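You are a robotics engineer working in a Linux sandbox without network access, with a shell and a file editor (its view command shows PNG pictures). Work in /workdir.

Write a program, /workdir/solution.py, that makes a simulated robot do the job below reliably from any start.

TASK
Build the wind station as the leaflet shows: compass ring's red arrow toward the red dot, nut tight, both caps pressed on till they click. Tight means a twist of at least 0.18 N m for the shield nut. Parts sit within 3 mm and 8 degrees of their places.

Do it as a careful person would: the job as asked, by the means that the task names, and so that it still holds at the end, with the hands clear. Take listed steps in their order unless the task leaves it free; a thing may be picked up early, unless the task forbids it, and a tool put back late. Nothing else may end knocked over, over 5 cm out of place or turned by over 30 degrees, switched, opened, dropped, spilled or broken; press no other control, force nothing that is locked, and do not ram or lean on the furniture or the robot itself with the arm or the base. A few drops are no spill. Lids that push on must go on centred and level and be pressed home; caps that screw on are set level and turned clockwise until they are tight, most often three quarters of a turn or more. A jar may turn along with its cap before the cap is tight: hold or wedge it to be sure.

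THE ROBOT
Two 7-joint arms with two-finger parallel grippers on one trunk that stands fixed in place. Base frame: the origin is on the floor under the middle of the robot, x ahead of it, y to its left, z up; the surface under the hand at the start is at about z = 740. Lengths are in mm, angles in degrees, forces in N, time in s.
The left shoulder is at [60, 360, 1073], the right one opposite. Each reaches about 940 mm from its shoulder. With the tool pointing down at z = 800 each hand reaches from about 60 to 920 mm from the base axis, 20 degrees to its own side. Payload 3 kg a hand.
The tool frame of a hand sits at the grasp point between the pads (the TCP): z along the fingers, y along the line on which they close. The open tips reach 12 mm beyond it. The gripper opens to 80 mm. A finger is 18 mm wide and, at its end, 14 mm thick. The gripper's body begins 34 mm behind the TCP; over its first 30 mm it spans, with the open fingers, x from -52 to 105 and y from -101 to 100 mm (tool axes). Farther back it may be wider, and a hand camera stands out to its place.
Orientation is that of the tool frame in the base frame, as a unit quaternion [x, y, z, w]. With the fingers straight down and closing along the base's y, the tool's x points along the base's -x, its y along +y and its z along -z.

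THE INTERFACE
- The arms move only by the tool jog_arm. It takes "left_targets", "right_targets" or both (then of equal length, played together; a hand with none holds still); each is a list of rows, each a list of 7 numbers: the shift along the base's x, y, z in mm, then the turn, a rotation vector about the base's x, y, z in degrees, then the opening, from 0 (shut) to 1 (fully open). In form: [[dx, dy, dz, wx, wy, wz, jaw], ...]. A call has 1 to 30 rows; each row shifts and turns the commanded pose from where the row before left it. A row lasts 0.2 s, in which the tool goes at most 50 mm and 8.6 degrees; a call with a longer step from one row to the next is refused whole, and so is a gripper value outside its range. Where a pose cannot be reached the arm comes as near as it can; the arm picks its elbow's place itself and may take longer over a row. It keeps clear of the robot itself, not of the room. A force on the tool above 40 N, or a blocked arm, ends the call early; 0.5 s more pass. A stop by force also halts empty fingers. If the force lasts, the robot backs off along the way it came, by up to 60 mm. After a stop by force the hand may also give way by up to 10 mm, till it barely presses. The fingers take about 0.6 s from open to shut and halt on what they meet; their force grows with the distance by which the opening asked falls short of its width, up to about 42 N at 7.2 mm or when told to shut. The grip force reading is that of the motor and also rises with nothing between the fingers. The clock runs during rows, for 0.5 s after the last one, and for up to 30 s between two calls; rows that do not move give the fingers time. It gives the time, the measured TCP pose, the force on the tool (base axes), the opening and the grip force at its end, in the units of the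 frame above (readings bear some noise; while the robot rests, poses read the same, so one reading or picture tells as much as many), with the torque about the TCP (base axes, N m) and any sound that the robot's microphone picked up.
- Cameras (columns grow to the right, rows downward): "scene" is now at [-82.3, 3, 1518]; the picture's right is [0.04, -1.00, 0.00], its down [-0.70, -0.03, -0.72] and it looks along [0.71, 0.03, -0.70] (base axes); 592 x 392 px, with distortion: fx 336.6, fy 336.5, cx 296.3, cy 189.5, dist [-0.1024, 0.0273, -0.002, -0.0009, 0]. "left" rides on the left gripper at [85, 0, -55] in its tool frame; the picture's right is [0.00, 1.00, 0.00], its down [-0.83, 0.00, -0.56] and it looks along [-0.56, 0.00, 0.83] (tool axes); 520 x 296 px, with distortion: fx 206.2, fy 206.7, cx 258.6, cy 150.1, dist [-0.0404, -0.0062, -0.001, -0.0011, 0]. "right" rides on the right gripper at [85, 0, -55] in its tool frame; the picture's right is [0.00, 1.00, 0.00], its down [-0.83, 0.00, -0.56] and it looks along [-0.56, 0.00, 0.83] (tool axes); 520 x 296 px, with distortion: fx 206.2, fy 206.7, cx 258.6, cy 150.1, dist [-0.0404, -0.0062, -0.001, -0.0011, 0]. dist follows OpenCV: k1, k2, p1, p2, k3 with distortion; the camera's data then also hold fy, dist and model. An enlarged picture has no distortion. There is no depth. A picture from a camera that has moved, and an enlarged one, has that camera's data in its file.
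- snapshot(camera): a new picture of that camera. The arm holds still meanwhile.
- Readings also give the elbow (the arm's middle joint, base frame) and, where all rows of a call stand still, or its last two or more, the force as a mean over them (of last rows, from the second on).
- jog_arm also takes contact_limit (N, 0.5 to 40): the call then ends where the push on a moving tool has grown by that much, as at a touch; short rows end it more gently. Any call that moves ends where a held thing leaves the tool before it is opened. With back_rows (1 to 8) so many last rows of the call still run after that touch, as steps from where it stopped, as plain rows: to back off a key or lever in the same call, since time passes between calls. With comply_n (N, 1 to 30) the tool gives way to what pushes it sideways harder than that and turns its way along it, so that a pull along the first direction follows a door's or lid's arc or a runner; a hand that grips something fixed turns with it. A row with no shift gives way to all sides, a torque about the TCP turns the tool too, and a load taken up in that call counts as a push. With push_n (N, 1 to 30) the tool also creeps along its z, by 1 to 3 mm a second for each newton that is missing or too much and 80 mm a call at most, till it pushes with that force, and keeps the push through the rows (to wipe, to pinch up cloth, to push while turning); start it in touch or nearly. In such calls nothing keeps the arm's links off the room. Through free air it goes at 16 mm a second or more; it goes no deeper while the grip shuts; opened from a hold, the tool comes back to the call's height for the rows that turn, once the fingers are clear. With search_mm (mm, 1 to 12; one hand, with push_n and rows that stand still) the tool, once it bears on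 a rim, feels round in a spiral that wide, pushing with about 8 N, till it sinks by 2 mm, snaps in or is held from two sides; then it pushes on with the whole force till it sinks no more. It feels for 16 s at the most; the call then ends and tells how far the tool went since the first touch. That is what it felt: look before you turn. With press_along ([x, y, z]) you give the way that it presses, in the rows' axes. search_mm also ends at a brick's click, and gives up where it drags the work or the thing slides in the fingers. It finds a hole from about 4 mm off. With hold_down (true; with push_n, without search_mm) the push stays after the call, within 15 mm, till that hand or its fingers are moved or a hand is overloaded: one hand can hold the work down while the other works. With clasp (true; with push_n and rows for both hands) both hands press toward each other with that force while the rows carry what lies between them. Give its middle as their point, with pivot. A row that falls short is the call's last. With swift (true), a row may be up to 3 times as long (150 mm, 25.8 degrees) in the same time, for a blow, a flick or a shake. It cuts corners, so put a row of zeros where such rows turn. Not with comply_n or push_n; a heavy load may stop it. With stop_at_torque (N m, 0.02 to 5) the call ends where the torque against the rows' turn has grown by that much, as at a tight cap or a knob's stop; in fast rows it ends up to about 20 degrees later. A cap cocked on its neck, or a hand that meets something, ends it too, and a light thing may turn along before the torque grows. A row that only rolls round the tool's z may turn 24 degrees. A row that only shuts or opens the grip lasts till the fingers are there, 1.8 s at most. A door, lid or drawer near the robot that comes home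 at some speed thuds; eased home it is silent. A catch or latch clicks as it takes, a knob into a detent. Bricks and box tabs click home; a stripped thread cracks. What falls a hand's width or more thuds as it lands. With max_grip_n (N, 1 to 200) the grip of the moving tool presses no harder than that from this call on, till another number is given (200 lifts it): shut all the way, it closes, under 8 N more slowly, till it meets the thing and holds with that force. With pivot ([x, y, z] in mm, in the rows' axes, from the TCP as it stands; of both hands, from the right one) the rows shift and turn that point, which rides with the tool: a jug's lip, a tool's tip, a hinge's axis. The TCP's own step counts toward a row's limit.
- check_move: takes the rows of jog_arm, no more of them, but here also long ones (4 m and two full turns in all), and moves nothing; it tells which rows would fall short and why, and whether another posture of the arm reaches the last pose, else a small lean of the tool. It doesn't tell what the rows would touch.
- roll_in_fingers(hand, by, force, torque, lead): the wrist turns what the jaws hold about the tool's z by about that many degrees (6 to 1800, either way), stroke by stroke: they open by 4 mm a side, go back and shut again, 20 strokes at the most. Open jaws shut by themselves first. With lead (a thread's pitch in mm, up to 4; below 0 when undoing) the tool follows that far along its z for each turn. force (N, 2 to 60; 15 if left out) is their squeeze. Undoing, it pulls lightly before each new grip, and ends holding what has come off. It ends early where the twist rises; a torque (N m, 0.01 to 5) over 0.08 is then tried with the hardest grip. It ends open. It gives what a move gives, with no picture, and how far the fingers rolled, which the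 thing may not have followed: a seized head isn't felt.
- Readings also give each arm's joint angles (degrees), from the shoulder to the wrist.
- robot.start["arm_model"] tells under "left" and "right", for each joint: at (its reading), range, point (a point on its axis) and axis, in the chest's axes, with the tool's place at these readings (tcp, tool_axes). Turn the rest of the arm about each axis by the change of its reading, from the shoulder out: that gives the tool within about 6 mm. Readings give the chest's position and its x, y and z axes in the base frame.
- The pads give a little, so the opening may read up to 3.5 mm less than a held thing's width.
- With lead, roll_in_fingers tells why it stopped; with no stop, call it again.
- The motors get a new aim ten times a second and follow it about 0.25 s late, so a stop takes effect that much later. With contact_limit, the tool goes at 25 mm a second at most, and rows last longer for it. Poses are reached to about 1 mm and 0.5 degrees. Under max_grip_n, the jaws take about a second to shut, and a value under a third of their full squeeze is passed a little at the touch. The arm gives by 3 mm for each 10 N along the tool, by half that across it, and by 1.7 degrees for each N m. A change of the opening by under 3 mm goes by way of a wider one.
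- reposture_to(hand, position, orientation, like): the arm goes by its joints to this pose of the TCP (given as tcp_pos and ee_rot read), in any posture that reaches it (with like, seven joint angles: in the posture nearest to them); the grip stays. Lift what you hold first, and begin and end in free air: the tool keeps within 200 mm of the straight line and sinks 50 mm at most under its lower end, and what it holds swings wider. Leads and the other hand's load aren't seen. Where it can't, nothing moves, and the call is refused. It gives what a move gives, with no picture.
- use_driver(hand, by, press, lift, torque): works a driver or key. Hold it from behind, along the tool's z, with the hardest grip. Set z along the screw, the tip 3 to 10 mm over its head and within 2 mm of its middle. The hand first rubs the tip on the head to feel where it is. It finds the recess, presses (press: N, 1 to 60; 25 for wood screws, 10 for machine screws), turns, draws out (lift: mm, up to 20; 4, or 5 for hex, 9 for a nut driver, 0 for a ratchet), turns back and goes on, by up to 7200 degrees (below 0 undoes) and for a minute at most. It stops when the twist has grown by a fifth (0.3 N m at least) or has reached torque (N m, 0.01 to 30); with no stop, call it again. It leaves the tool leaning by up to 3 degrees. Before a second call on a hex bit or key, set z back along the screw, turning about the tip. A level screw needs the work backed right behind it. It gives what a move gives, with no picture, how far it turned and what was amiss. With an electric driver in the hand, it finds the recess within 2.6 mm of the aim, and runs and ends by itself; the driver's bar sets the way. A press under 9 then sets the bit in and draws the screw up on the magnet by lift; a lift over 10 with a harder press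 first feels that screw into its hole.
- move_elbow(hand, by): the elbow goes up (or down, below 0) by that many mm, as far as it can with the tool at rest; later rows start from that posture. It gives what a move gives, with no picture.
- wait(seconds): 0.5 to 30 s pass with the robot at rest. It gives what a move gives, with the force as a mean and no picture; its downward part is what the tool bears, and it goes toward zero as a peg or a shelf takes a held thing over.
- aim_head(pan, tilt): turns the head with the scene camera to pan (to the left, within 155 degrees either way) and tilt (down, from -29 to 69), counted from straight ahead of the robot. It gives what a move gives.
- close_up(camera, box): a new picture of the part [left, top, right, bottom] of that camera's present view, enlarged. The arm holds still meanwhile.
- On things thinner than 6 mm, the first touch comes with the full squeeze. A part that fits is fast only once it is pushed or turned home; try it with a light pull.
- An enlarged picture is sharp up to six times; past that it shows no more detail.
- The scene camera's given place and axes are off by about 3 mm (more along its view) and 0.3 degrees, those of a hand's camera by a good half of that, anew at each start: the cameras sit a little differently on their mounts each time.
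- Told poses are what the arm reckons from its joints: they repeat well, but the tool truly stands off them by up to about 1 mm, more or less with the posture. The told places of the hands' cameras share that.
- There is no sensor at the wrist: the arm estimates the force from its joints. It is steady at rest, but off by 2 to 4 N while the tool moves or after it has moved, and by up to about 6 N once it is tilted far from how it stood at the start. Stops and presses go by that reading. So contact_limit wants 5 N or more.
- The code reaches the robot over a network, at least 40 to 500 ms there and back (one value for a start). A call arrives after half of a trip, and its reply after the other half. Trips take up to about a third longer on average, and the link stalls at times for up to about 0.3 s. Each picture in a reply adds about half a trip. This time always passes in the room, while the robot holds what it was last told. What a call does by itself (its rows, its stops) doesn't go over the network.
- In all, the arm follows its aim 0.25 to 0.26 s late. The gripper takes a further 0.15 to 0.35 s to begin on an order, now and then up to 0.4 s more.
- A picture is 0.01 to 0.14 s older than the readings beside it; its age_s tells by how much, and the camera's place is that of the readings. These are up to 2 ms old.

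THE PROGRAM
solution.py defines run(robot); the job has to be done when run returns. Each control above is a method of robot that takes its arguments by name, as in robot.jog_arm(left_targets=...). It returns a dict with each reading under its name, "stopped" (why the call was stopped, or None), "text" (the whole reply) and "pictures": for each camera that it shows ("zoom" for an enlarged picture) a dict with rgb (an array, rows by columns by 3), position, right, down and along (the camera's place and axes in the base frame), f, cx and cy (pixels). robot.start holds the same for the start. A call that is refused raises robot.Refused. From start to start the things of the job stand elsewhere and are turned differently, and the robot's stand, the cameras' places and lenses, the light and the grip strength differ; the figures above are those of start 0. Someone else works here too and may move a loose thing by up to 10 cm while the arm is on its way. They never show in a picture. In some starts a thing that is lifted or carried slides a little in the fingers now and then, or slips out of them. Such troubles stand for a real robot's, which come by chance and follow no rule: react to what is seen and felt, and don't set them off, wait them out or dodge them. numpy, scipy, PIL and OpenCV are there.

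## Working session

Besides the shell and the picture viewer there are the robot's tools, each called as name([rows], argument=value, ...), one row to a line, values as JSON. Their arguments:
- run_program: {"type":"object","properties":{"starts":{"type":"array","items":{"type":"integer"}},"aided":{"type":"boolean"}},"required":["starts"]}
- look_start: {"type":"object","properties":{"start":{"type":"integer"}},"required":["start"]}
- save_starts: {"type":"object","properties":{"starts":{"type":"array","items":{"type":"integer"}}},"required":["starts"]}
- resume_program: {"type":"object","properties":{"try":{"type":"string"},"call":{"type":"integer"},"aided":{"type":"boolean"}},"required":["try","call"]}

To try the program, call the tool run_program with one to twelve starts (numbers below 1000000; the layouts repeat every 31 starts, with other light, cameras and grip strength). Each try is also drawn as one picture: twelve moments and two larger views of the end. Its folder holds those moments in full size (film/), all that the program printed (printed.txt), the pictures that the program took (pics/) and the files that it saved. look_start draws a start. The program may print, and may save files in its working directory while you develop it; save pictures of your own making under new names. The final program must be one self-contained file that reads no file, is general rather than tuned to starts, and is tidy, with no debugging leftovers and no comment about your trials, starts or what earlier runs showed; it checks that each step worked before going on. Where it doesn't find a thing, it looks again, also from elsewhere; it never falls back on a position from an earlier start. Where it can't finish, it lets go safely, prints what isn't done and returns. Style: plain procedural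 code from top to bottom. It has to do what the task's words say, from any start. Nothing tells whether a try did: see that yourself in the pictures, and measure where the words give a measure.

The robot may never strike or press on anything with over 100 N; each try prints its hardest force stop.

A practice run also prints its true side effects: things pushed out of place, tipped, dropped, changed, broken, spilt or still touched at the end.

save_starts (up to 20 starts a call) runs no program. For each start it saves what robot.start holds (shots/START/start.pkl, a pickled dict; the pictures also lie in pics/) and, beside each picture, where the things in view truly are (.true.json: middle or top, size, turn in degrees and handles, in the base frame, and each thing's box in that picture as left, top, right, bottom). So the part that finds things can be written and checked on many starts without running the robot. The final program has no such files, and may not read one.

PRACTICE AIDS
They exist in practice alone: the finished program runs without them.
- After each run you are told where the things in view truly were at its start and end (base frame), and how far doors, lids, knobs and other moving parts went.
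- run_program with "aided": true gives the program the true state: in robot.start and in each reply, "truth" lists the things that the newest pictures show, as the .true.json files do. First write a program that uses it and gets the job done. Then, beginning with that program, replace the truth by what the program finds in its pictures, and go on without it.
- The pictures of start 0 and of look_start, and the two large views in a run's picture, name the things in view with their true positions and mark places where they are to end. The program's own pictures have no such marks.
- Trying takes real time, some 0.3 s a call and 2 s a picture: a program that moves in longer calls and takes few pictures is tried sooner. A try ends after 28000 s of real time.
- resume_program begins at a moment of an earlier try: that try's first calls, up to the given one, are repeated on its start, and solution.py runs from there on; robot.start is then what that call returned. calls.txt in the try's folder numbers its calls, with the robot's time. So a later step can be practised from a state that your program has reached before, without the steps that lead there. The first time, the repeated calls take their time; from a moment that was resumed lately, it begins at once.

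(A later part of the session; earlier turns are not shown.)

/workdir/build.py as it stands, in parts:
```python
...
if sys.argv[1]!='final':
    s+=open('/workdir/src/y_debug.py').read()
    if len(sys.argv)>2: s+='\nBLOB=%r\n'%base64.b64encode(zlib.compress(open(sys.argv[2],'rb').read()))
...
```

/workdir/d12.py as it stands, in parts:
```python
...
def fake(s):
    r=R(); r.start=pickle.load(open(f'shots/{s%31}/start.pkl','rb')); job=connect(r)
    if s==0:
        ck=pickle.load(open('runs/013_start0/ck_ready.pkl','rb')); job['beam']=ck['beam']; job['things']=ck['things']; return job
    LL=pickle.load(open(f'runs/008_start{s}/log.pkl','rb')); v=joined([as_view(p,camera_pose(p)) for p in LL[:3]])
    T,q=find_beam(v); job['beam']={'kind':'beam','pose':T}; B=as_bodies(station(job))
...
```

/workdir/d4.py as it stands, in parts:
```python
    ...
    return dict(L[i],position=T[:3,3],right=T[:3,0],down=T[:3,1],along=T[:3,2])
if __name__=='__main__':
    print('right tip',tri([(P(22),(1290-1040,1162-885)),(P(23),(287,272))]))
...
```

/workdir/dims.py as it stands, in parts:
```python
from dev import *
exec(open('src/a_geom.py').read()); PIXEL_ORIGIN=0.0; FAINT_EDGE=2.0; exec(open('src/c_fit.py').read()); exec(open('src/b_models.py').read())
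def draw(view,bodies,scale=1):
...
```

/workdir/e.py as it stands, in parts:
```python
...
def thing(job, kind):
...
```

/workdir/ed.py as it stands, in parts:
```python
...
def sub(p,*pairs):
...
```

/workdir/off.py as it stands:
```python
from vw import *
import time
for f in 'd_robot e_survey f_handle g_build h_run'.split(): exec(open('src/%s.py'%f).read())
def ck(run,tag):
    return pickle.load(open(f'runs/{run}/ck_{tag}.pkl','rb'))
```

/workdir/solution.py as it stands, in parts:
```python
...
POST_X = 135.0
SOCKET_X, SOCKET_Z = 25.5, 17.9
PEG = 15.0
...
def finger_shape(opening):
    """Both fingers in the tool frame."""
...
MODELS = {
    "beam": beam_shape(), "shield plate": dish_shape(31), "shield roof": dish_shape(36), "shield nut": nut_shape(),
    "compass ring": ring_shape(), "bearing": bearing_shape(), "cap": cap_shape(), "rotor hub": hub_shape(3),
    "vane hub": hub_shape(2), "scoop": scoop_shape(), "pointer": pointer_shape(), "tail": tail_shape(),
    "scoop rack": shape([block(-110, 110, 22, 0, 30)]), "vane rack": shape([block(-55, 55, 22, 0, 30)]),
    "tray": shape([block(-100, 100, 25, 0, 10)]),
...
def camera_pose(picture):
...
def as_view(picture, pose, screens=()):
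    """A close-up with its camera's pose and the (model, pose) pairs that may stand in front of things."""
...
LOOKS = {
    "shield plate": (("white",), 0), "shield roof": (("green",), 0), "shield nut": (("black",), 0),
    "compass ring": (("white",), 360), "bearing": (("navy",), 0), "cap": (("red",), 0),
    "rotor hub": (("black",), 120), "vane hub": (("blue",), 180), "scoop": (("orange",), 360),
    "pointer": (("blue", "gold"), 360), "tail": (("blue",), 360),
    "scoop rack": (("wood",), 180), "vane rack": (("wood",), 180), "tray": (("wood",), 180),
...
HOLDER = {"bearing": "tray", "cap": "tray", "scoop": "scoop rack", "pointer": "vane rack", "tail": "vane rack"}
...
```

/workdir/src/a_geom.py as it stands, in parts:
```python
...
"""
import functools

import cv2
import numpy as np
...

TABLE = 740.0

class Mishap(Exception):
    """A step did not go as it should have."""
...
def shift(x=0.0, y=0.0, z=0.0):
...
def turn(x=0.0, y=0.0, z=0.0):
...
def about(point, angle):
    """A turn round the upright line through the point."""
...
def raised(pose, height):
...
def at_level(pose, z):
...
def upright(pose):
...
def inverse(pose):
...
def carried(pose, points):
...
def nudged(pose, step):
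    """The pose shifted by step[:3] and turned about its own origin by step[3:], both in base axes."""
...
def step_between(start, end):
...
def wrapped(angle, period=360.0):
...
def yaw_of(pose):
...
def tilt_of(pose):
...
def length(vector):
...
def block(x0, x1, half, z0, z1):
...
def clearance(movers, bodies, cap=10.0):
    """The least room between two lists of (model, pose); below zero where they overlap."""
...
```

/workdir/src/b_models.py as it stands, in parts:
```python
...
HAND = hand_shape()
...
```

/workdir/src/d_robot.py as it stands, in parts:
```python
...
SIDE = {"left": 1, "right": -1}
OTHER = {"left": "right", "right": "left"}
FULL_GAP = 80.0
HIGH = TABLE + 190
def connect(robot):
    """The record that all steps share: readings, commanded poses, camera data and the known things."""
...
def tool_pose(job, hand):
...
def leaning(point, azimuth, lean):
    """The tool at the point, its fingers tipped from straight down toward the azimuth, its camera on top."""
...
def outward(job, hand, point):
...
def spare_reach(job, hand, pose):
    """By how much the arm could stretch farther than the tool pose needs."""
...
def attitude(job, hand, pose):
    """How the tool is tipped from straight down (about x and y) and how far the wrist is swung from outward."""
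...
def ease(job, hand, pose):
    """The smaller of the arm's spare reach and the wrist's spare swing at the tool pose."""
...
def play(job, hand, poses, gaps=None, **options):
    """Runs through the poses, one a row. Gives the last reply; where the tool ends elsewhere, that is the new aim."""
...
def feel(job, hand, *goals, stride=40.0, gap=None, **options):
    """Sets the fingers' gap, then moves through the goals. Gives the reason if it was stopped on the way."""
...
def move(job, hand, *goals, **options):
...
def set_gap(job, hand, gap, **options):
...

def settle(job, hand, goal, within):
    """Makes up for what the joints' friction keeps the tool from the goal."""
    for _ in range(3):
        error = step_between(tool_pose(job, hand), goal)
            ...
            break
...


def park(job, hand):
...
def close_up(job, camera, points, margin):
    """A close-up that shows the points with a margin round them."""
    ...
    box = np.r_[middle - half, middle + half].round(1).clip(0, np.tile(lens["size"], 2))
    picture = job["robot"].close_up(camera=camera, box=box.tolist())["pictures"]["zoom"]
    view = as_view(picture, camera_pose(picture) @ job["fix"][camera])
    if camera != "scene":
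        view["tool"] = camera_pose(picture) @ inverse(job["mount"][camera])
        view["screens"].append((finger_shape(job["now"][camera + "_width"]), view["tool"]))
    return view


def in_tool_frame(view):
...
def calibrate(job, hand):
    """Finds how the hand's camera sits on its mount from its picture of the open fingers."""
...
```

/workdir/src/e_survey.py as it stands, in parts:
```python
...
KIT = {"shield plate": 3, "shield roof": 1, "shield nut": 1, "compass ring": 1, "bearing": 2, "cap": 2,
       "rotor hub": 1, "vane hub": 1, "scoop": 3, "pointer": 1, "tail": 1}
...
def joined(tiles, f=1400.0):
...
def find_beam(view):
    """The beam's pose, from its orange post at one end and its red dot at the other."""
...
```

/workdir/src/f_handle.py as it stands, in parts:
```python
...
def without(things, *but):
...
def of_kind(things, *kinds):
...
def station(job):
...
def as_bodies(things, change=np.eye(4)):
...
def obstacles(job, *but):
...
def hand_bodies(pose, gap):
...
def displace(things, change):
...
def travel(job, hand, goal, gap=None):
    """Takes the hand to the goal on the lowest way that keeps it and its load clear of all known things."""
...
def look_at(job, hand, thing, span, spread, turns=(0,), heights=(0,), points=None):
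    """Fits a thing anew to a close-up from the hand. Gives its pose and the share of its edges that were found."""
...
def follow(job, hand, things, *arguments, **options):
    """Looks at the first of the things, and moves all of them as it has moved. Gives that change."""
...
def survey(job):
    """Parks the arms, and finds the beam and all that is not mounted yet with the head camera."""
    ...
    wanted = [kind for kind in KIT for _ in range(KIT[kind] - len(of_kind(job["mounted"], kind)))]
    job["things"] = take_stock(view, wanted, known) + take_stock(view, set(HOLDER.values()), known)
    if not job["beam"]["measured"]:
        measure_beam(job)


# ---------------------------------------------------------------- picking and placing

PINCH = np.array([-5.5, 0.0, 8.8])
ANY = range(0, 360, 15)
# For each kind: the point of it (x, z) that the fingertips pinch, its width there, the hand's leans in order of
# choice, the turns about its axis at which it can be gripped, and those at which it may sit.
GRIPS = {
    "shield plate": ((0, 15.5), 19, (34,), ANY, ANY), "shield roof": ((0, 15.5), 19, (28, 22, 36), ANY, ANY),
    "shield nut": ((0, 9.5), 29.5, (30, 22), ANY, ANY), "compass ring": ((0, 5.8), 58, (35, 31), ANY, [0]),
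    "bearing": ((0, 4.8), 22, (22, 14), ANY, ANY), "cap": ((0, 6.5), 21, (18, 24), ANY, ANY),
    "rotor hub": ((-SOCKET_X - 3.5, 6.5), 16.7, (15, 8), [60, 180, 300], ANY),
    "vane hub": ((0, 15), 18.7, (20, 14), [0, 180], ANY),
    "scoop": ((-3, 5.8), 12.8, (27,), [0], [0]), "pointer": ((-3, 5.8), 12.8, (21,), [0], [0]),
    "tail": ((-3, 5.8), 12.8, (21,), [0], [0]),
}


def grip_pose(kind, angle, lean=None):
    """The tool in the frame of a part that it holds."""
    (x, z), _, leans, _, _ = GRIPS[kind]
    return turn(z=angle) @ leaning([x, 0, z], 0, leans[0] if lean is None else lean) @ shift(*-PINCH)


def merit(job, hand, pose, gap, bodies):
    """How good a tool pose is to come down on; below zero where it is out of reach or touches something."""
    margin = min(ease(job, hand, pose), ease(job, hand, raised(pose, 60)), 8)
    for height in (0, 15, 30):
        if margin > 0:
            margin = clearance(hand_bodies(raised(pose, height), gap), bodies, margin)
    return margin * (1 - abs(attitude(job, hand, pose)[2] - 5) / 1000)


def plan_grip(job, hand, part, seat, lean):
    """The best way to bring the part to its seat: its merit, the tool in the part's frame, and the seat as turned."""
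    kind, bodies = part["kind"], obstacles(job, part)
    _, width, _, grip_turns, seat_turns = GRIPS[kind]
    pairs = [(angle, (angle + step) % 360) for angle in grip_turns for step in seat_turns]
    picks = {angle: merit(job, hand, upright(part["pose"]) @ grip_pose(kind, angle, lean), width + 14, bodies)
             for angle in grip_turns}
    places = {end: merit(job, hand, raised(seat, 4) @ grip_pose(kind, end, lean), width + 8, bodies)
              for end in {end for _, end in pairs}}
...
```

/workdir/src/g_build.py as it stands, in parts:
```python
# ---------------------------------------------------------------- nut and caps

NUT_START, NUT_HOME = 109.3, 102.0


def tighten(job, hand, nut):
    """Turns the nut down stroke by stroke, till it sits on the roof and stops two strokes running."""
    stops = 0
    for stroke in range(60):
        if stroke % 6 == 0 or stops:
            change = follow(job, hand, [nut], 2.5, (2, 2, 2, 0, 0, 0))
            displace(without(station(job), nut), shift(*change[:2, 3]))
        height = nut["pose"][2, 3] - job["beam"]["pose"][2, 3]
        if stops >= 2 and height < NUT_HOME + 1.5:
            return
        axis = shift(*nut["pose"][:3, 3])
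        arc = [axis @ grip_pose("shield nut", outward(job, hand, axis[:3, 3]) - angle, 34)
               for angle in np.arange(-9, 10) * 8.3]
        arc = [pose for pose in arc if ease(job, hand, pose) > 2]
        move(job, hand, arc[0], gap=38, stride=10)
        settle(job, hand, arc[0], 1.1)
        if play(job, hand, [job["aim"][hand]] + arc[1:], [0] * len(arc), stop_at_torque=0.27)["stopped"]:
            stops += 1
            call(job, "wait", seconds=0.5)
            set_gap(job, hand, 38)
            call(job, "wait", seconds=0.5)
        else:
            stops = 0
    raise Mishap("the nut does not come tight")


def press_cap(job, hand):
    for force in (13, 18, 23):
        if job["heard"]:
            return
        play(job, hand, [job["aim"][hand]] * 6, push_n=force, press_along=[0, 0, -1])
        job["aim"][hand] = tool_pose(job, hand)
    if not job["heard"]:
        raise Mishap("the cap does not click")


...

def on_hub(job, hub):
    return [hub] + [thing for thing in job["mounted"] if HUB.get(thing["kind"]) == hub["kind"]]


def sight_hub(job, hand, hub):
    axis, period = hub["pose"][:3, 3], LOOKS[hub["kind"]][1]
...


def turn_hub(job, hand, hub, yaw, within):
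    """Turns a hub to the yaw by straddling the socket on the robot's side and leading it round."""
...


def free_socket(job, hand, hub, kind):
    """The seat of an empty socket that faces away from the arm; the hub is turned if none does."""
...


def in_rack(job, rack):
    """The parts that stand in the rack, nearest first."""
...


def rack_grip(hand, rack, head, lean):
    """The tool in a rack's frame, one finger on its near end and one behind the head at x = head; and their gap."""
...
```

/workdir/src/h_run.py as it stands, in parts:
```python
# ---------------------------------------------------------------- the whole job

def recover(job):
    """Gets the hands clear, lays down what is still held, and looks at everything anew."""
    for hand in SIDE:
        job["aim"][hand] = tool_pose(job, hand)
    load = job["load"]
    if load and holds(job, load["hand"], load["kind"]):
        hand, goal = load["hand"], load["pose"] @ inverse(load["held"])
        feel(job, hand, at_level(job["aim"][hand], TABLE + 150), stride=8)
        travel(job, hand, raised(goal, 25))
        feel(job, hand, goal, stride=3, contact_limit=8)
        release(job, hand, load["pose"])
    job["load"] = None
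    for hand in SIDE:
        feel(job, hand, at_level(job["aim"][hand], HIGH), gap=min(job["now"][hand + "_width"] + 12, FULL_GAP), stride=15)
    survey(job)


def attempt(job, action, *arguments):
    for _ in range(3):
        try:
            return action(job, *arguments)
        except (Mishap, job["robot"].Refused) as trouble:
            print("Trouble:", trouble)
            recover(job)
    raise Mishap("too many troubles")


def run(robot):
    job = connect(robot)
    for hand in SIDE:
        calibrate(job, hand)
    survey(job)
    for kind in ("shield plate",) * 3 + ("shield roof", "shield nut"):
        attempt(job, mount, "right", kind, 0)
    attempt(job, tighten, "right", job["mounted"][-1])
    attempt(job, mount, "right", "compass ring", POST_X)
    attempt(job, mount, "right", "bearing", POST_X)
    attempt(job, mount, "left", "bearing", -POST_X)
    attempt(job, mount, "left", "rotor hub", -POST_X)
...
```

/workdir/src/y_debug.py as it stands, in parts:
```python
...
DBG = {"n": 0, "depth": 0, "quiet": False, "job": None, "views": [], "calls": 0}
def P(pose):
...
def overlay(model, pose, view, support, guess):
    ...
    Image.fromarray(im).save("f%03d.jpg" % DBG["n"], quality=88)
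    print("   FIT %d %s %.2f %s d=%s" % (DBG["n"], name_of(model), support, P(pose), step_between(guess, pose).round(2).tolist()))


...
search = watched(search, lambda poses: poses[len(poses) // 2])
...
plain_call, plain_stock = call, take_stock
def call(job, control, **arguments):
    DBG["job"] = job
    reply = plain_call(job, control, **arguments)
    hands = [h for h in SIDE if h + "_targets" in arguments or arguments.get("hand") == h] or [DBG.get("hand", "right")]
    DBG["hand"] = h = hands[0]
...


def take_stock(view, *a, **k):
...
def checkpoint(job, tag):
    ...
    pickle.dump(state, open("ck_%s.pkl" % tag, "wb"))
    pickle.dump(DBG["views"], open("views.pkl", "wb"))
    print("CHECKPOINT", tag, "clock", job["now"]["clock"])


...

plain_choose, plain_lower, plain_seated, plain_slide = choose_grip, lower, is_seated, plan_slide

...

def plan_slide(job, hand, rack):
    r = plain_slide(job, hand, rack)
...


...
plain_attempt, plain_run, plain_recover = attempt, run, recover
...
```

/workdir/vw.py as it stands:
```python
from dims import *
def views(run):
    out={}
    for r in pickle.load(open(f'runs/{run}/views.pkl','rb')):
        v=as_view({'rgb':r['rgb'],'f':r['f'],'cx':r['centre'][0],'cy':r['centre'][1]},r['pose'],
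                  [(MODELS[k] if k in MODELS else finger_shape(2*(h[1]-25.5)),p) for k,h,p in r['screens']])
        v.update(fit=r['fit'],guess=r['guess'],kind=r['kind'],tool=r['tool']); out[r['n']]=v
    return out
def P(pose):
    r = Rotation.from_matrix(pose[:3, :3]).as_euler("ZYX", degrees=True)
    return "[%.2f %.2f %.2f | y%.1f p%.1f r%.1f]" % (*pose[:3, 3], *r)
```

```bash
cd /workdir && grep -ah -B1 "heard" runs/014_*/printed.txt | grep -a "push_n\|heard" | sed 's/.*push_n/push/; s/,.*//' | tr '\n' ' '; python3 - <<'EOF'
from ed import *
sub('d_robot.py','''    picture = job["robot"].close_up(camera=camera, box=box.tolist())["pictures"]["zoom"]
    view = as_view(picture, camera_pose(picture) @ job["fix"][camera])
    if camera != "scene":
        view["tool"] = camera_pose(picture) @ inverse(job["mount"][camera])
        view["screens"].append((finger_shape(job["now"][camera + "_width"]), view["tool"]))
    return view
''','''    picture = call(job, "close_up", camera=camera, box=box.tolist())["pictures"]["zoom"]
    if camera == "scene":
        return as_view(picture, camera_pose(picture) @ job["fix"][camera])
    tool = camera_pose(picture) @ inverse(job["mount"][camera])
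    tool[:3, 3] = job["now"][camera + "_tcp_pos"]
    fingers = finger_shape(job["now"][camera + "_width"]), tool
    return dict(as_view(picture, tool @ job["mount"][camera] @ job["fix"][camera], [fingers]), tool=tool)
''')
sub('f_handle.py','''    job["things"] = take_stock(view, wanted, known) + take_stock(view, set(HOLDER.values()), known)
''','''    holders = take_stock(view, ["scoop rack", "tray"], known)
    holders += take_stock(view, ["vane rack"], known + as_bodies(holders))
    job["things"] = take_stock(view, wanted, known) + holders
''')
s=open('src/f_handle.py').read()
s=s[:s.index('# ---------------------------------------------------------------- picking and placing')]
s+='''# ---------------------------------------------------------------- picking and placing

PINCH = np.array([-5.5, 0.0, 8.8])
ANY = range(0, 360, 15)
# The grips of each kind in order of choice: the point of it (x, z) that the fingertips pinch, its width there,
# the hand's leans in order of choice, and the turns about its axis at which it can be gripped.
BY_HEAD = [((-3, 5.8), 12.8, (21, 15, 27, 10, 32), [0])]
GRIPS = {
    "shield plate": [((0, 15.5), 19, (34, 40), ANY)], "shield roof": [((0, 15.5), 19, (28, 22, 36), ANY)],
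    "shield nut": [((0, 9.5), 29.5, (30, 22, 38), ANY)], "compass ring": [((0, 5.8), 58, (35, 31), ANY)],
    "bearing": [((0, 4.8), 22, (22, 14, 28), ANY)], "cap": [((0, 6.5), 21, (18, 24, 12), ANY)],
    "rotor hub": [((-SOCKET_X - 3.5, 6.5), 16.7, (15, 8, 22), [60, 180, 300]),
                  ((-SOCKET_X - 3.5, 11), 16.7, (15, 8, 2, 22, 30), [60, 180, 300]), ((0, 21.6), 18.7, (20, 14), ANY)],
    "vane hub": [((0, 15), 18.7, (20, 14, 28), [0, 180]), ((0, 21.6), 18.7, (20, 14), ANY)],
    "scoop": BY_HEAD, "pointer": BY_HEAD, "tail": BY_HEAD,
}


def grip_pose(point, angle, lean):
    """The tool in the frame of a part that it holds."""
    return turn(z=angle) @ leaning([point[0], 0, point[1]], 0, lean) @ shift(*-PINCH)


def seat_turns(kind):
    """The turns about its axis at which a kind may sit in its place."""
    return [0] if LOOKS[kind][1] == 360 else ANY


def around(job, part):
    """What is in the way of a hand at the part. Its own holder counts as lower: the fingers are meant to come near."""
    return [(model, raised(pose, -7 * (model is MODELS.get(HOLDER.get(part["kind"])))))
            for model, pose in obstacles(job, part)]


def merit(job, hand, pose, gap, bodies):
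    """How good a tool pose is to come down on, up to 8; below zero where it is out of reach or touches something."""
    margin = min(ease(job, hand, pose), ease(job, hand, raised(pose, 60)), 8)
    for height in (0, 15, 30):
        if margin > 0:
            margin = clearance(hand_bodies(raised(pose, height), gap), bodies, margin)
    return margin * (1 - abs(attitude(job, hand, pose)[2] - 5) / 1000)


def grip_plans(job, hand, part, seat):
    """For each grip and lean, the best turns at which to take the part and to put it on its seat."""
    bodies = around(job, part)
    for point, width, leans, turns in GRIPS[part["kind"]]:
        pairs = [(angle, (angle + step) % 360) for angle in turns for step in seat_turns(part["kind"])]
        for lean in leans:
            picks = {angle: merit(job, hand, upright(part["pose"]) @ grip_pose(point, angle, lean), width + 14, bodies)
                     for angle in turns}
            places = {end: 3 * merit(job, hand, raised(seat, 4) @ grip_pose(point, end, lean), width + 8, bodies)
                      for end in {end for _, end in pairs}}
            angle, end = max(pairs, key=lambda pair: sorted([picks[pair[0]], places[pair[1]]]))
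            yield {"merit": min(picks[angle], places[end]), "hand": hand, "part": part, "width": width,
                   "grip": grip_pose(point, angle, lean), "seat": seat @ turn(z=end - angle), "at seat": places[end]}


def choose_grip(job, hands, parts, seat):
    """The first plan that leaves ample room, or else the best one."""
    best = {"merit": -np.inf}
    for plan in (plan for hand in hands for part in parts for plan in grip_plans(job, hand, part, seat)):
        best = max(best, plan, key=lambda entry: entry["merit"])
        if best["merit"] > 5:
            break
    return best


def holds(job):
    load = job["load"]
    return -4 < job["now"][load["hand"] + "_width"] - load["width"] < 2


def pick(job, plan):
    hand, part, grip = plan["hand"], plan["part"], plan["grip"]
    opening, period = plan["width"] + 14, LOOKS[part["kind"]][1]
    travel(job, hand, raised(upright(part["pose"]) @ grip, 50), FULL_GAP)
    follow(job, hand, [part], 10, (5, 5, 0.3, 0, 0, 5 * (period > 0)), range(-8, 9, 4) if period else (0,))
    goal = upright(part["pose"]) @ grip
    move(job, hand, goal, gap=opening, stride=5, contact_limit=9)
    settle(job, hand, goal, 0.9)
    set_gap(job, hand, 0)
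    job["load"] = dict(part, hand=hand, width=plan["width"], held=inverse(tool_pose(job, hand)) @ part["pose"])
    if not holds(job):
        job["load"] = None
        raise Mishap(f"the fingers missed the {part['kind']}")
    job["things"] = without(job["things"], part)
    move(job, hand, raised(job["aim"][hand], 26), stride=7)


def check_load(job):
    """Finds from a close-up how the part sits between the fingers. Tells whether it has slid."""
    load = job["load"]
    model, hand, held = MODELS[load["kind"]], load["hand"], load["held"]
    view = in_tool_frame(close_up(job, hand, carried(tool_pose(job, hand) @ held, model["corners"]), 7))
    still, support = search(model, [held], view, 0.8, (0.6, 0.6, 0.4, 0.2, 0.7, 0.5))
    tipped = [nudged(held, [0, 0, 0, 0, angle, 0]) for angle in range(-36, 37, 6)]
    slid, better = search(model, tipped, view, 10, (3, 0.6, 3, 0.3, 6, 0.5), (0, 2), 8)
    if not holds(job) or max(support, better) < 0.4:
        raise Mishap(f"the {load['kind']} does not sit in the fingers as it should")
    load["held"] = slid if better > support + 0.1 else still
    return better > support + 0.1


def best_seat(job, seat):
    """The seat turned to suit the way the load is held."""
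    load, bodies = job["load"], obstacles(job)
    seats = [seat @ turn(z=angle) for angle in seat_turns(load["kind"])]
    merits = [merit(job, load["hand"], raised(option, 4) @ inverse(load["held"]), load["width"] + 8, bodies)
              for option in seats]
    if max(merits) < 0:
        raise Mishap(f"the {load['kind']} has slid too far in the fingers")
    return seats[np.argmax(merits)]


def line_up(job, seat, top, hub):
    """Carries the load to just over the top of its pin or socket. Gives the seat as the camera sees it."""
    hand = job["load"]["hand"]
    over = raised(seat @ inverse(job["load"]["held"]), top + 16)
    travel(job, hand, shift(*carried(turn(z=yaw_of(over)), [-20, -32, 12] if hub else [-48, 0, 0])) @ over)
    if hub:
        change = follow(job, hand, on_hub(job, hub), 3, (1, 1, 0, 0, 0, 5), range(-15, 16, 3))
    else:
        post = carried(inverse(job["beam"]["pose"]), seat[:3, 3])[0]
        change = follow(job, hand, station(job), 8, (5, 5, 0, 0, 0, 0.3), points=block(post - 12, post + 12, 12, 70, 108))
    seat = change @ seat
    for _ in range(3):
        move(job, hand, raised(seat @ inverse(job["load"]["held"]), top + 13), stride=20)
        if not check_load(job):
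            break
        seat = best_seat(job, seat)
    return seat


def lower(job, seat, entry):
    """Lets the load down onto its pin or into its socket, which it meets entry over the seat. Tells if it got there."""
    hand, goal = job["load"]["hand"], seat @ inverse(job["load"]["held"])
    if feel(job, hand, raised(goal, entry + 2.5), stride=5, contact_limit=9):
        return False
    settle(job, hand, raised(goal, entry + 2.5), 0.45)
    for _ in range(4):
        aim, height = job["aim"][hand], tool_pose(job, hand)[2, 3] - goal[2, 3]
        if height < 1.5:
            return True
        slow = np.clip(height - entry + 4, 0, height)
        depths = np.r_[np.arange(1.5, slow, 1.5), np.linspace(slow, height, int((height - slow) / 4) + 2), height]
        stopped = play(job, hand, [raised(aim, -depth) for depth in depths], contact_limit=8)["stopped"]
        if stopped and tool_pose(job, hand)[2, 3] > goal[2, 3] + 3:
            press(job, hand, 6, search_mm=3.5)
    return tool_pose(job, hand)[2, 3] < goal[2, 3] + 3


def release(job):
    hand, width = job["load"]["hand"], job["load"]["width"]
    job["load"] = None
    move(job, hand, raised(job["aim"][hand], 22), gap=width + 9, stride=8)
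    move(job, hand, raised(job["aim"][hand], 25), gap=FULL_GAP)


def is_seated(job, hand, part):
    """Checks by a close-up, and by another from farther back if need be, that a part sits where it should."""
    period = LOOKS[part["kind"]][1]
    for back in (0, 30):
        move(job, hand, job["aim"][hand] @ shift(-back, 0, -back))
        pose, support = look_at(job, hand, part, 3, (1, 1, 3, 1, 1, 5 * (period > 0)),
                                range(-12, 13, 4) if period else (0,), (-2, 0, 2, 5, 9))
        error = step_between(part["pose"], pose)
        if support > 0.4 and abs(error[2]) < 2.5 and length(error[3:5]) < 6:
            return True
    return False
'''
open('src/f_handle.py','w').write(s)
sub('d_robot.py','''def settle(job''','''def press(job, hand, force, **options):
    play(job, hand, [job["aim"][hand]] * 5, push_n=force, press_along=[0, 0, -1], **options)
    job["aim"][hand] = tool_pose(job, hand)


def settle(job''')

s=open('src/g_build.py').read()
a=s.index('def on_hub'); b=s.index('def sight_hub'); c=s.index('def turn_hub'); d=s.index('def free_socket'); e=s.index('def in_rack'); f=s.index('def plan_slide')
new='''# ---------------------------------------------------------------- nut and caps

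NUT_START, NUT_HOME = 109.0, 101.8


def tighten(job, hand):
    """Turns the nut down stroke by stroke, till it sits on the roof and stops two strokes running."""
    nut, = of_kind(job["mounted"], "shield nut")
    point, stops = GRIPS["shield nut"][0][0], 0
    for stroke in range(70):
        axis = shift(*nut["pose"][:3, 3])
        arc = [axis @ grip_pose(point, outward(job, hand, axis[:3, 3]) - angle, 38) for angle in np.arange(-9, 10) * 8.2]
        arc = [pose for pose in arc if ease(job, hand, pose) > 2 and spare_reach(job, hand, pose) > 18]
        if stroke == 0:
            travel(job, hand, raised(arc[0], 35), FULL_GAP)
        if stroke % 5 == 0 or stops:
            change = follow(job, hand, [nut], 4, (2, 2, 2, 0, 0, 0))
            displace(without(station(job), nut), shift(*change[:2, 3]))
            arc = [change @ pose for pose in arc]
        if stops >= 2 and nut["pose"][2, 3] - job["beam"]["pose"][2, 3] < NUT_HOME + 1.5:
            break
        move(job, hand, arc[0], gap=38, stride=10)
        settle(job, hand, arc[0], 1.1)
        stopped = play(job, hand, [job["aim"][hand]] + arc[1:], [0] * len(arc), stop_at_torque=0.27)["stopped"]
        stops = stops + 1 if stopped else 0
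        if stopped:
            set_gap(job, hand, 38)
    else:
        raise Mishap("the nut does not come tight")
    try_twist(job, hand, arc[2], nut["pose"][:3, 3])
    move(job, hand, raised(job["aim"][hand], 35), gap=38, stride=15)


def try_twist(job, hand, start, axis):
    move(job, hand, start)
    settle(job, hand, start, 0.8)
    set_gap(job, hand, 0)
    call(job, "wait", seconds=0.5)
    for _ in range(6):
        move(job, hand, about(axis, -2.5) @ job["aim"][hand])
    call(job, "wait", seconds=0.5)
    set_gap(job, hand, 38)
    call(job, "wait", seconds=0.5)


def clicks_home(job, hand):
    """Presses the cap in the fingers down till it clicks; if nothing is heard, a light pull tells whether it is fast."""
    for force in (13, 18, 23):
        if not job["heard"]:
            press(job, hand, force)
    if job["heard"]:
        return True
    feel(job, hand, raised(job["aim"][hand], 2))
    return bool(feel(job, hand, raised(job["aim"][hand], 14), stride=2, contact_limit=7))


# ---------------------------------------------------------------- hubs and racks

HUB = {"scoop": "rotor hub", "pointer": "vane hub", "tail": "vane hub"}


'''+s[a:b]+s[c:d].replace('72, 288','85, 275')+'''def free_socket(job, hand, hub):
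    """The seat of an empty socket that faces away from the arm; the hub is turned if none does."""
    options = []
    for angle in range(0, 360, LOOKS[hub["kind"]][1]):
        socket = turn(z=angle) @ shift(SOCKET_X, 0, SOCKET_Z)
        seat = hub["pose"] @ socket
        if all(length(seat[:2, 3] - thing["pose"][:2, 3]) > 10 for thing in on_hub(job, hub)):
            options.append((wrapped(outward(job, hand, seat[:3, 3]) + 12 * SIDE[hand] - yaw_of(seat)), socket))
    by, socket = min(options, key=lambda option: abs(option[0]))
    turn_hub(job, hand, hub, yaw_of(hub["pose"]) + by, 22)
    return hub["pose"] @ socket


'''+s[e:f]+'''def plan_slide(job, hand, rack, part, grips):
    """The least slide of a rack after which one of the grips reaches the part.

    Gives the tool in the rack's frame, its gap, and the rack's poses: aside of its home, aside of here, and at the end.
    """
    parts, start = in_rack(job, rack), rack["pose"]
    home = job["homes"].setdefault(rack["kind"], start)
    bodies = obstacles(job, rack, *parts)
    head, drawn = carried(inverse(start), parts[0]["pose"][:3, 3])[0], carried(inverse(start), home[:3, 3])[0]
    holds_on = [rack_grip(hand, rack, head, lean) for lean in (10, 15, 20, 25, 30, 34)]
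    for aside, twist in ((0, 0), (12, 0), (12, 6), (24, 0), (24, 6), (24, 12), (30, 18), (0, -6), (-12, -12)):
        line = home @ shift(y=aside * SIDE[hand]) @ turn(z=-twist * SIDE[hand])
        usable = [(grip, gap) for grip, gap in holds_on
                  if gap < 66 and min(ease(job, hand, pose @ grip) for pose in (start, line @ shift(-drawn))) > 4]
        for (grip, gap), step in itertools.product(usable[:1], (15, -15)):
            for way in np.arange(drawn, 320 if step > 0 else -30, step):
                change = line @ shift(-way) @ inverse(start)
                moving = as_bodies([rack] + parts, change) + hand_bodies(change @ start @ grip, gap + 12)
                nearest = carried(change @ start, MODELS[rack["kind"]]["corners"])[:, 0].min()
                if clearance(moving, bodies) < 6 or nearest < TABLE_FRONT - 20:
                    break
                if any(merit(job, hand, change @ upright(part["pose"]) @ tool, 27, bodies) > 6.5 for tool in grips):
                    return grip, gap, line @ shift(-drawn), change @ start
    raise Mishap(f"the {rack['kind']} cannot be slid into reach")


def come_to_rack(job, hand, rack, grip, gap):
    travel(job, hand, raised(rack["pose"] @ grip, 70), FULL_GAP)
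    follow(job, hand, [rack] + in_rack(job, rack), 10, (5, 5, 0, 0, 0, 5), range(-8, 9, 2))
    move(job, hand, raised(rack["pose"] @ grip, 35), gap=gap + 12)
    move(job, hand, rack["pose"] @ grip, stride=5, contact_limit=9)


def leave_rack(job, hand, rack, gap, pose):
    group = [rack] + in_rack(job, rack)
    displace(group, pose @ inverse(rack["pose"]))
    move(job, hand, raised(job["aim"][hand], 70), gap=gap + 12, stride=15)
    follow(job, hand, group, 18, (5, 5, 0, 0, 0, 5), range(-14, 15, 2))


def fetch_rack(job, hand, rack, part, seat):
    """Slides a rack to where the hand can take the part out of it."""
    grips = [plan["grip"] for plan in grip_plans(job, hand, part, seat) if plan["at seat"] > 7]
    grip, gap, beside, end = plan_slide(job, hand, rack, part, grips)
    come_to_rack(job, hand, rack, grip, gap)
    move(job, hand, beside @ grip, end @ grip, gap=gap - 3, stride=10)
    leave_rack(job, hand, rack, gap, end)


def return_rack(job, hand, kind):
    """Pushes an emptied rack back along its length to where it stood."""
    for rack in of_kind(job["things"], kind):
        way = carried(inverse(rack["pose"]), job["homes"].get(kind, rack["pose"])[:3, 3])[0]
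        if way > 20:
            end, head = rack["pose"] @ shift(way), 30 - MODELS[kind]["high"][0]
            options = [rack_grip(hand, rack, head, lean) for lean in (10, 15, 20, 25, 30, 34)]
            grip, gap = max(options, key=lambda option: min(ease(job, hand, end @ option[0]), 6))
            come_to_rack(job, hand, rack, grip, gap)
            move(job, hand, end @ grip, gap=gap, stride=10)
            leave_rack(job, hand, rack, gap, end)


def align_hub(job, hand, kind, yaw, period):
    """Turns a hub till an arm of the kind points along the beam as in the leaflet."""
    arm, hub = of_kind(job["mounted"], kind)[0], of_kind(job["mounted"], HUB[kind])[0]
    by = wrapped(yaw_of(job["beam"]["pose"]) + yaw - yaw_of(arm["pose"]), period)
    turn_hub(job, hand, hub, yaw_of(hub["pose"]) + by, 3)


# ---------------------------------------------------------------- the leaflet

# For each kind: the height of its seat over the table, and by how much it is higher when it meets its pin or socket.
SEATS = {"shield plate": (25, 86), "shield roof": (79, 32), "shield nut": (NUT_START, 7), "compass ring": (38, 28),
         "bearing": (66, 42), "rotor hub": (73, 35), "vane hub": (73, 35), "cap": (98, 10)}
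PLATE_PITCH = 18.0


def seat_load(job, seat, entry, hub):
    """Brings the load home to its seat, lining it up anew if it jams. Gives the seat as it was last seen."""
    kind, hand = job["load"]["kind"], job["load"]["hand"]
    top, short = 70 if kind == "compass ring" else entry, 3 * (kind == "cap")
    for _ in range(3):
        seat = line_up(job, seat, top, hub)
        job["heard"] = []
        if lower(job, raised(seat, short), entry - short) and (kind != "cap" or clicks_home(job, hand)):
            return seat
        move(job, hand, at_level(job["aim"][hand], (seat @ inverse(job["load"]["held"]))[2, 3] + top + 13), stride=6)
    raise Mishap(f"the {kind} does not go down to its seat")


def mount(job, hand, kind):
    """Takes a part of the kind and puts it in its place: on the middle rod, or on the post on the hand's side."""
    post, hub = 0 if kind.startswith("shield") else -POST_X * SIDE[hand], None
    parts = sorted(of_kind(job["things"], kind), key=lambda part: length(part["pose"][:3, 3] - job["shoulder"][hand]))
    if not parts:
        raise Mishap(f"no {kind} is in sight")
    if kind in HUB:
        hub, = of_kind(job["mounted"], HUB[kind])
        seat, entry, parts = free_socket(job, hand, hub), PEG, parts[-1:]
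        for rack in of_kind(job["things"], HOLDER[kind]):
            if choose_grip(job, [hand], parts, seat)["merit"] < 3:
                fetch_rack(job, hand, rack, parts[0], seat)
    else:
        below = PLATE_PITCH * len(of_kind(job["mounted"], kind)) * (kind == "shield plate")
        seat = job["beam"]["pose"] @ shift(post, 0, SEATS[kind][0] + below) @ turn(z=-90)
        entry = SEATS[kind][1] - below
    plan = choose_grip(job, [hand, OTHER[hand]], parts, seat)
    if plan["merit"] < 0.5:
        raise Mishap(f"no {kind} lies where a hand can grip it")
    pick(job, plan)
    part = {"kind": kind, "pose": seat_load(job, plan["seat"], entry, hub)}
    release(job)
    if not is_seated(job, plan["hand"], part):
        raise Mishap(f"the {kind} does not sit in its place")
    job["mounted"].append(part)
    if hub or kind in HUB.values():
        follow(job, plan["hand"], on_hub(job, hub or part), 3, (1, 1, 0, 0, 0, 5), range(-30, 31, 5))
'''
open('src/g_build.py','w').write(new)
sub('a_geom.py','import functools\n','import functools\nimport itertools\n','TABLE = 740.0','TABLE, TABLE_FRONT = 740.0, 550.0')
sub('f_handle.py','''    job["things"] = take_stock(view, wanted, known) + holders
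''','''    for holder in holders:
        holder["pose"] = holder["pose"] @ turn(z=180 * (abs(yaw_of(holder["pose"])) > 90))
    job["things"] = take_stock(view, wanted, known) + holders
''')
open('src/h_run.py','w').write('''# ---------------------------------------------------------------- the whole job

def put_back(job):
    """Sets the load down where it was taken from."""
    load = job["load"]
    hand = load["hand"]
    move(job, hand, at_level(job["aim"][hand], TABLE + 150), stride=8)
    travel(job, hand, raised(upright(load["pose"]) @ inverse(load["held"]), 28))
    lower(job, upright(load["pose"]), PEG)
    release(job)


def recover(job):
    """Lays down what is still held, gets the hands clear, and looks at everything anew."""
    for hand in SIDE:
        job["aim"][hand] = tool_pose(job, hand)
    if job["load"] and holds(job):
        put_back(job)
    job["load"] = None
    for hand in SIDE:
        opening = min(job["now"][hand + "_width"] + 12, FULL_GAP)
        feel(job, hand, at_level(job["aim"][hand], HIGH), gap=opening, stride=15)
    survey(job)


def attempt(job, action, *arguments):
    for tries in range(4):
        try:
            if tries:
                recover(job)
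            return action(job, *arguments)
        except (Mishap, job["robot"].Refused) as trouble:
            print("Trouble:", trouble)
    raise Mishap("too many troubles")


STEPS = (
    [(mount, "right", "shield plate")] * 3 + [(mount, "right", "shield roof"), (mount, "right", "shield nut")]
    + [(tighten, "right"), (mount, "right", "compass ring"), (mount, "right", "bearing"), (mount, "left", "bearing")]
    + [(mount, "left", "rotor hub"), (mount, "right", "vane hub"), (mount, "right", "cap"), (mount, "left", "cap")]
    + [(mount, "left", "scoop")] * 3 + [(return_rack, "left", "scoop rack"), (align_hub, "left", "scoop", 0, 120)]
    + [(mount, "right", "tail"), (mount, "right", "pointer"), (return_rack, "right", "vane rack")]
    + [(align_hub, "right", "pointer", 180, 360)])


def run(robot):
    job = connect(robot)
    for hand in SIDE:
        calibrate(job, hand)
    survey(job)
    for step in STEPS:
        attempt(job, *step)
    for hand in SIDE:
        park(job, hand)
''')
s=open('src/y_debug.py').read()
s=s[:s.index('plain_choose, plain_lower')]
s=s.replace('''    reply = plain_call(job, control, **arguments)
''','''    before = dict(job["now"])
    reply = plain_call(job, control, **arguments)
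    if control == "close_up":
        h = arguments["camera"]
        if h != "scene":
            DBG["creep"] = (np.array(job["now"][h + "_tcp_pos"]) - before[h + "_tcp_pos"]).round(1).tolist() if h + "_tcp_pos" in reply else "none"
        if reply.get("truth"):
            DBG.setdefault("truth", []).append((job["now"]["clock"], DBG["n"] + 1, reply["truth"]))
        return reply
''').replace('step_between(guess, pose).round(2).tolist()))','step_between(guess, pose).round(1).tolist()), DBG.get("creep"))')
s=s.replace('''    pickle.dump(DBG["views"], open("views.pkl", "wb"))
''','''    if tag == "end":
        pickle.dump(DBG["views"], open("views.pkl", "wb"))
        pickle.dump(DBG.get("truth"), open("truth.pkl", "wb"))
''')
s+='''plain_pick, plain_lower, plain_slide, plain_attempt, plain_run, plain_recover = pick, lower, plan_slide, attempt, run, recover
plain_print = print


def print(*a):
    if a and a[0] == "Trouble:":
        DBG.setdefault("troubles", []).append((DBG.get("step"), str(a[1])[:110]))
    plain_print(*a)


def pick(job, plan):
    print("PLAN", plan["hand"], plan["part"]["kind"], round(plan["merit"], 1), P(plan["part"]["pose"] @ plan["grip"]), P(plan["seat"] @ plan["grip"]))
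    return plain_pick(job, plan)


def lower(job, seat, entry):
    print("GOAL", P(seat @ inverse(job["load"]["held"])))
    try:
        return plain_lower(job, seat, entry)
    finally:
        print("PART", step_between(seat, tool_pose(job, job["load"]["hand"]) @ job["load"]["held"]).round(1).tolist())


def plan_slide(job, hand, rack, *a):
    r = plain_slide(job, hand, rack, *a)
    print("DRAG", P(rack["pose"]), P(r[2]), P(r[3]), round(180 - tilt_of(r[0])), round(r[1]))
    return r


def mark(job, tag):
    call(job, "wait", seconds=0.5)
    checkpoint(job, tag)


def attempt(job, action, *arguments):
    DBG["step"] = DBG.get("step", 0) + 1
    mark(job, "%02d" % DBG["step"])
    print("STEP", DBG["step"], action.__name__, [a for a in arguments if not isinstance(a, dict)])
    return plain_attempt(job, action, *arguments)


def recover(job, *a):
    mark(job, "t%d" % len(DBG.get("troubles", [])))
    return plain_recover(job, *a)


def guarded(inner, robot):
    try:
        inner(robot)
    except Exception as error:
        import traceback
        print(traceback.format_exc())
        DBG.setdefault("troubles", []).append(("CRASH", repr(error)[:200]))
    mark(DBG["job"], "end")
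    print("\\n" * 1500, "TROUBLES", DBG.get("troubles"), "step", DBG.get("step"))


def run(robot):
    guarded(plain_run, robot)
'''
open('src/y_debug.py','w').write(s)
EOF
python3 build.py e0.py; python3 -m pyflakes solution.py 2>&1 | head
```

```text
push': 13         >> heard: snap push': 13         >> heard: snap push': 13         >> heard: snap push': 13         >> heard: snap push': 13         >> heard: snap push': 13         >> heard: snap push': 13         >> heard: snap push': 13         >> heard: snap 1518 lines
python3.13: No module named pyflakes
```

```bash
cd /workdir && cat > mock.py <<'EOF'
from off import *
import sys
LOG=[]
class R:
    class Refused(Exception): pass
def setpose(job,hand,T):
    job['now'][hand+'_tcp_pos']=T[:3,3].tolist(); job['now'][hand+'_ee_rot']=Rotation.from_matrix(T[:3,:3]).as_quat().tolist()
def call(job,control,**a):
    st=None
    for hand in SIDE:
        T=tool_pose(job,hand)
        for row in a.get(hand+'_targets',[]):
            assert length(row[:3])<=50 and length(row[3:6])<=8.6,row
            T=nudged(T,np.array(row[:6])); job['now']['clock']+=0.2
            w=row[6]*80 or job.get('w',0); job['now'][hand+'_width']=w
            if ease(job,hand,T)<-3: LOG.append(('ease',round(ease(job,hand,T))))
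            for t in station(job)+job['things']:
                c=clearance([(HAND,T)],as_bodies([t]),3)
                if c<2: LOG.append(('hand',t['kind'],round(c)))
        setpose(job,hand,T)
    job['now']['clock']+=0.7
    if 'push_n' in a: job['heard']=['snap']
    if 'stop_at_torque' in a:
        st='tq'; of_kind(job['mounted'],'shield nut')[0]['pose'][2,3]=841.5
    return {'stopped':st}
def look_at(job,hand,thing,*a,**k): return thing['pose'],0.9
def check_load(job): return False
pp=pick
def pick(job,plan):
    job['w']=plan['width']; LOG.append('%s%.0f/%.0f'%(plan['hand'][0],plan['merit'],180-tilt_of(plan['grip']))); pp(job,plan)
ps=plan_slide
def plan_slide(job,hand,rack,*a):
    r=ps(job,hand,rack,*a); LOG.append(('slide',step_between(rack['pose'],r[3])[[0,1,5]].round().tolist())); return r
def prep(job):
    job['robot']=R(); job['now']={'clock':0}
    for h in SIDE: setpose(job,h,job['aim'][h]); job['now'][h+'_width']=80
    for t in job['things']:
        if t['kind'] in HOLDER.values(): t['pose']=t["pose"] @ turn(z=180 * (abs(yaw_of(t["pose"])) > 90))
    return job
def fake(s):
    import glob
    f=sorted(glob.glob(f'runs/*_start{s}/ck_01.pkl'))
    if f: return prep(pickle.load(open(f[-1],'rb')))
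    r=R(); r.start=pickle.load(open(f'shots/{s%31}/start.pkl','rb')); job=connect(r)
    LL=pickle.load(open(f'runs/008_start{s}/log.pkl','rb')); v=joined([as_view(p,camera_pose(p)) for p in LL[:3]])
    T,q=find_beam(v); job['beam']={'kind':'beam','pose':T}; B=as_bodies(station(job))
    job['things']=take_stock(v,[k for k in KIT for _ in range(KIT[k])],B)+take_stock(v,('tray','scoop rack','vane rack'),B); return prep(job)
if __name__=='__main__':
  for s in sys.argv[1:]:
    job=fake(int(s)); t0=time.time(); o=[]
    for action,*a in STEPS:
        LOG.clear()
        try: action(job,*a)
        except Mishap as e: LOG.append(str(e).upper())
        if LOG: o.append('%s %s'%(a[1][-5:] if len(a)>1 else 'tight',' '.join(map(str,dict.fromkeys(map(str,LOG))))))
    print(s,'%.0f s cpu %.0f'%(job['now']['clock'],time.time()-t0),'; '.join(o).replace("'",""))
EOF
(python3 mock.py 0 1 3 5 > /tmp/a.txt 2>&1 & python3 mock.py 7 10 35 > /tmp/b.txt 2>&1; wait); cat /tmp/a.txt /tmp/b.txt
```

```text
Traceback (most recent call last):
  File "/workdir/mock.py", line 53, in <module>
    try: action(job,*a)
         ~~~~~~^^^^^^^^
  File "<string>", line 226, in mount
  File "<string>", line 192, in pick
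  File "<string>", line 45, in travel
  File "<string>", line 122, in move
  File "<string>", line 118, in feel
  File "<string>", line 95, in play
  File "<string>", line 29, in call
AttributeError: 'R' object has no attribute 'jog_arm'
Traceback (most recent call last):
  File "/workdir/mock.py", line 53, in <module>
    try: action(job,*a)
         ~~~~~~^^^^^^^^
  File "<string>", line 226, in mount
  File "<string>", line 192, in pick
  File "<string>", line 45, in travel
  File "<string>", line 122, in move
  File "<string>", line 118, in feel
  File "<string>", line 95, in play
  File "<string>", line 29, in call
AttributeError: 'R' object has no attribute 'jog_arm'
```

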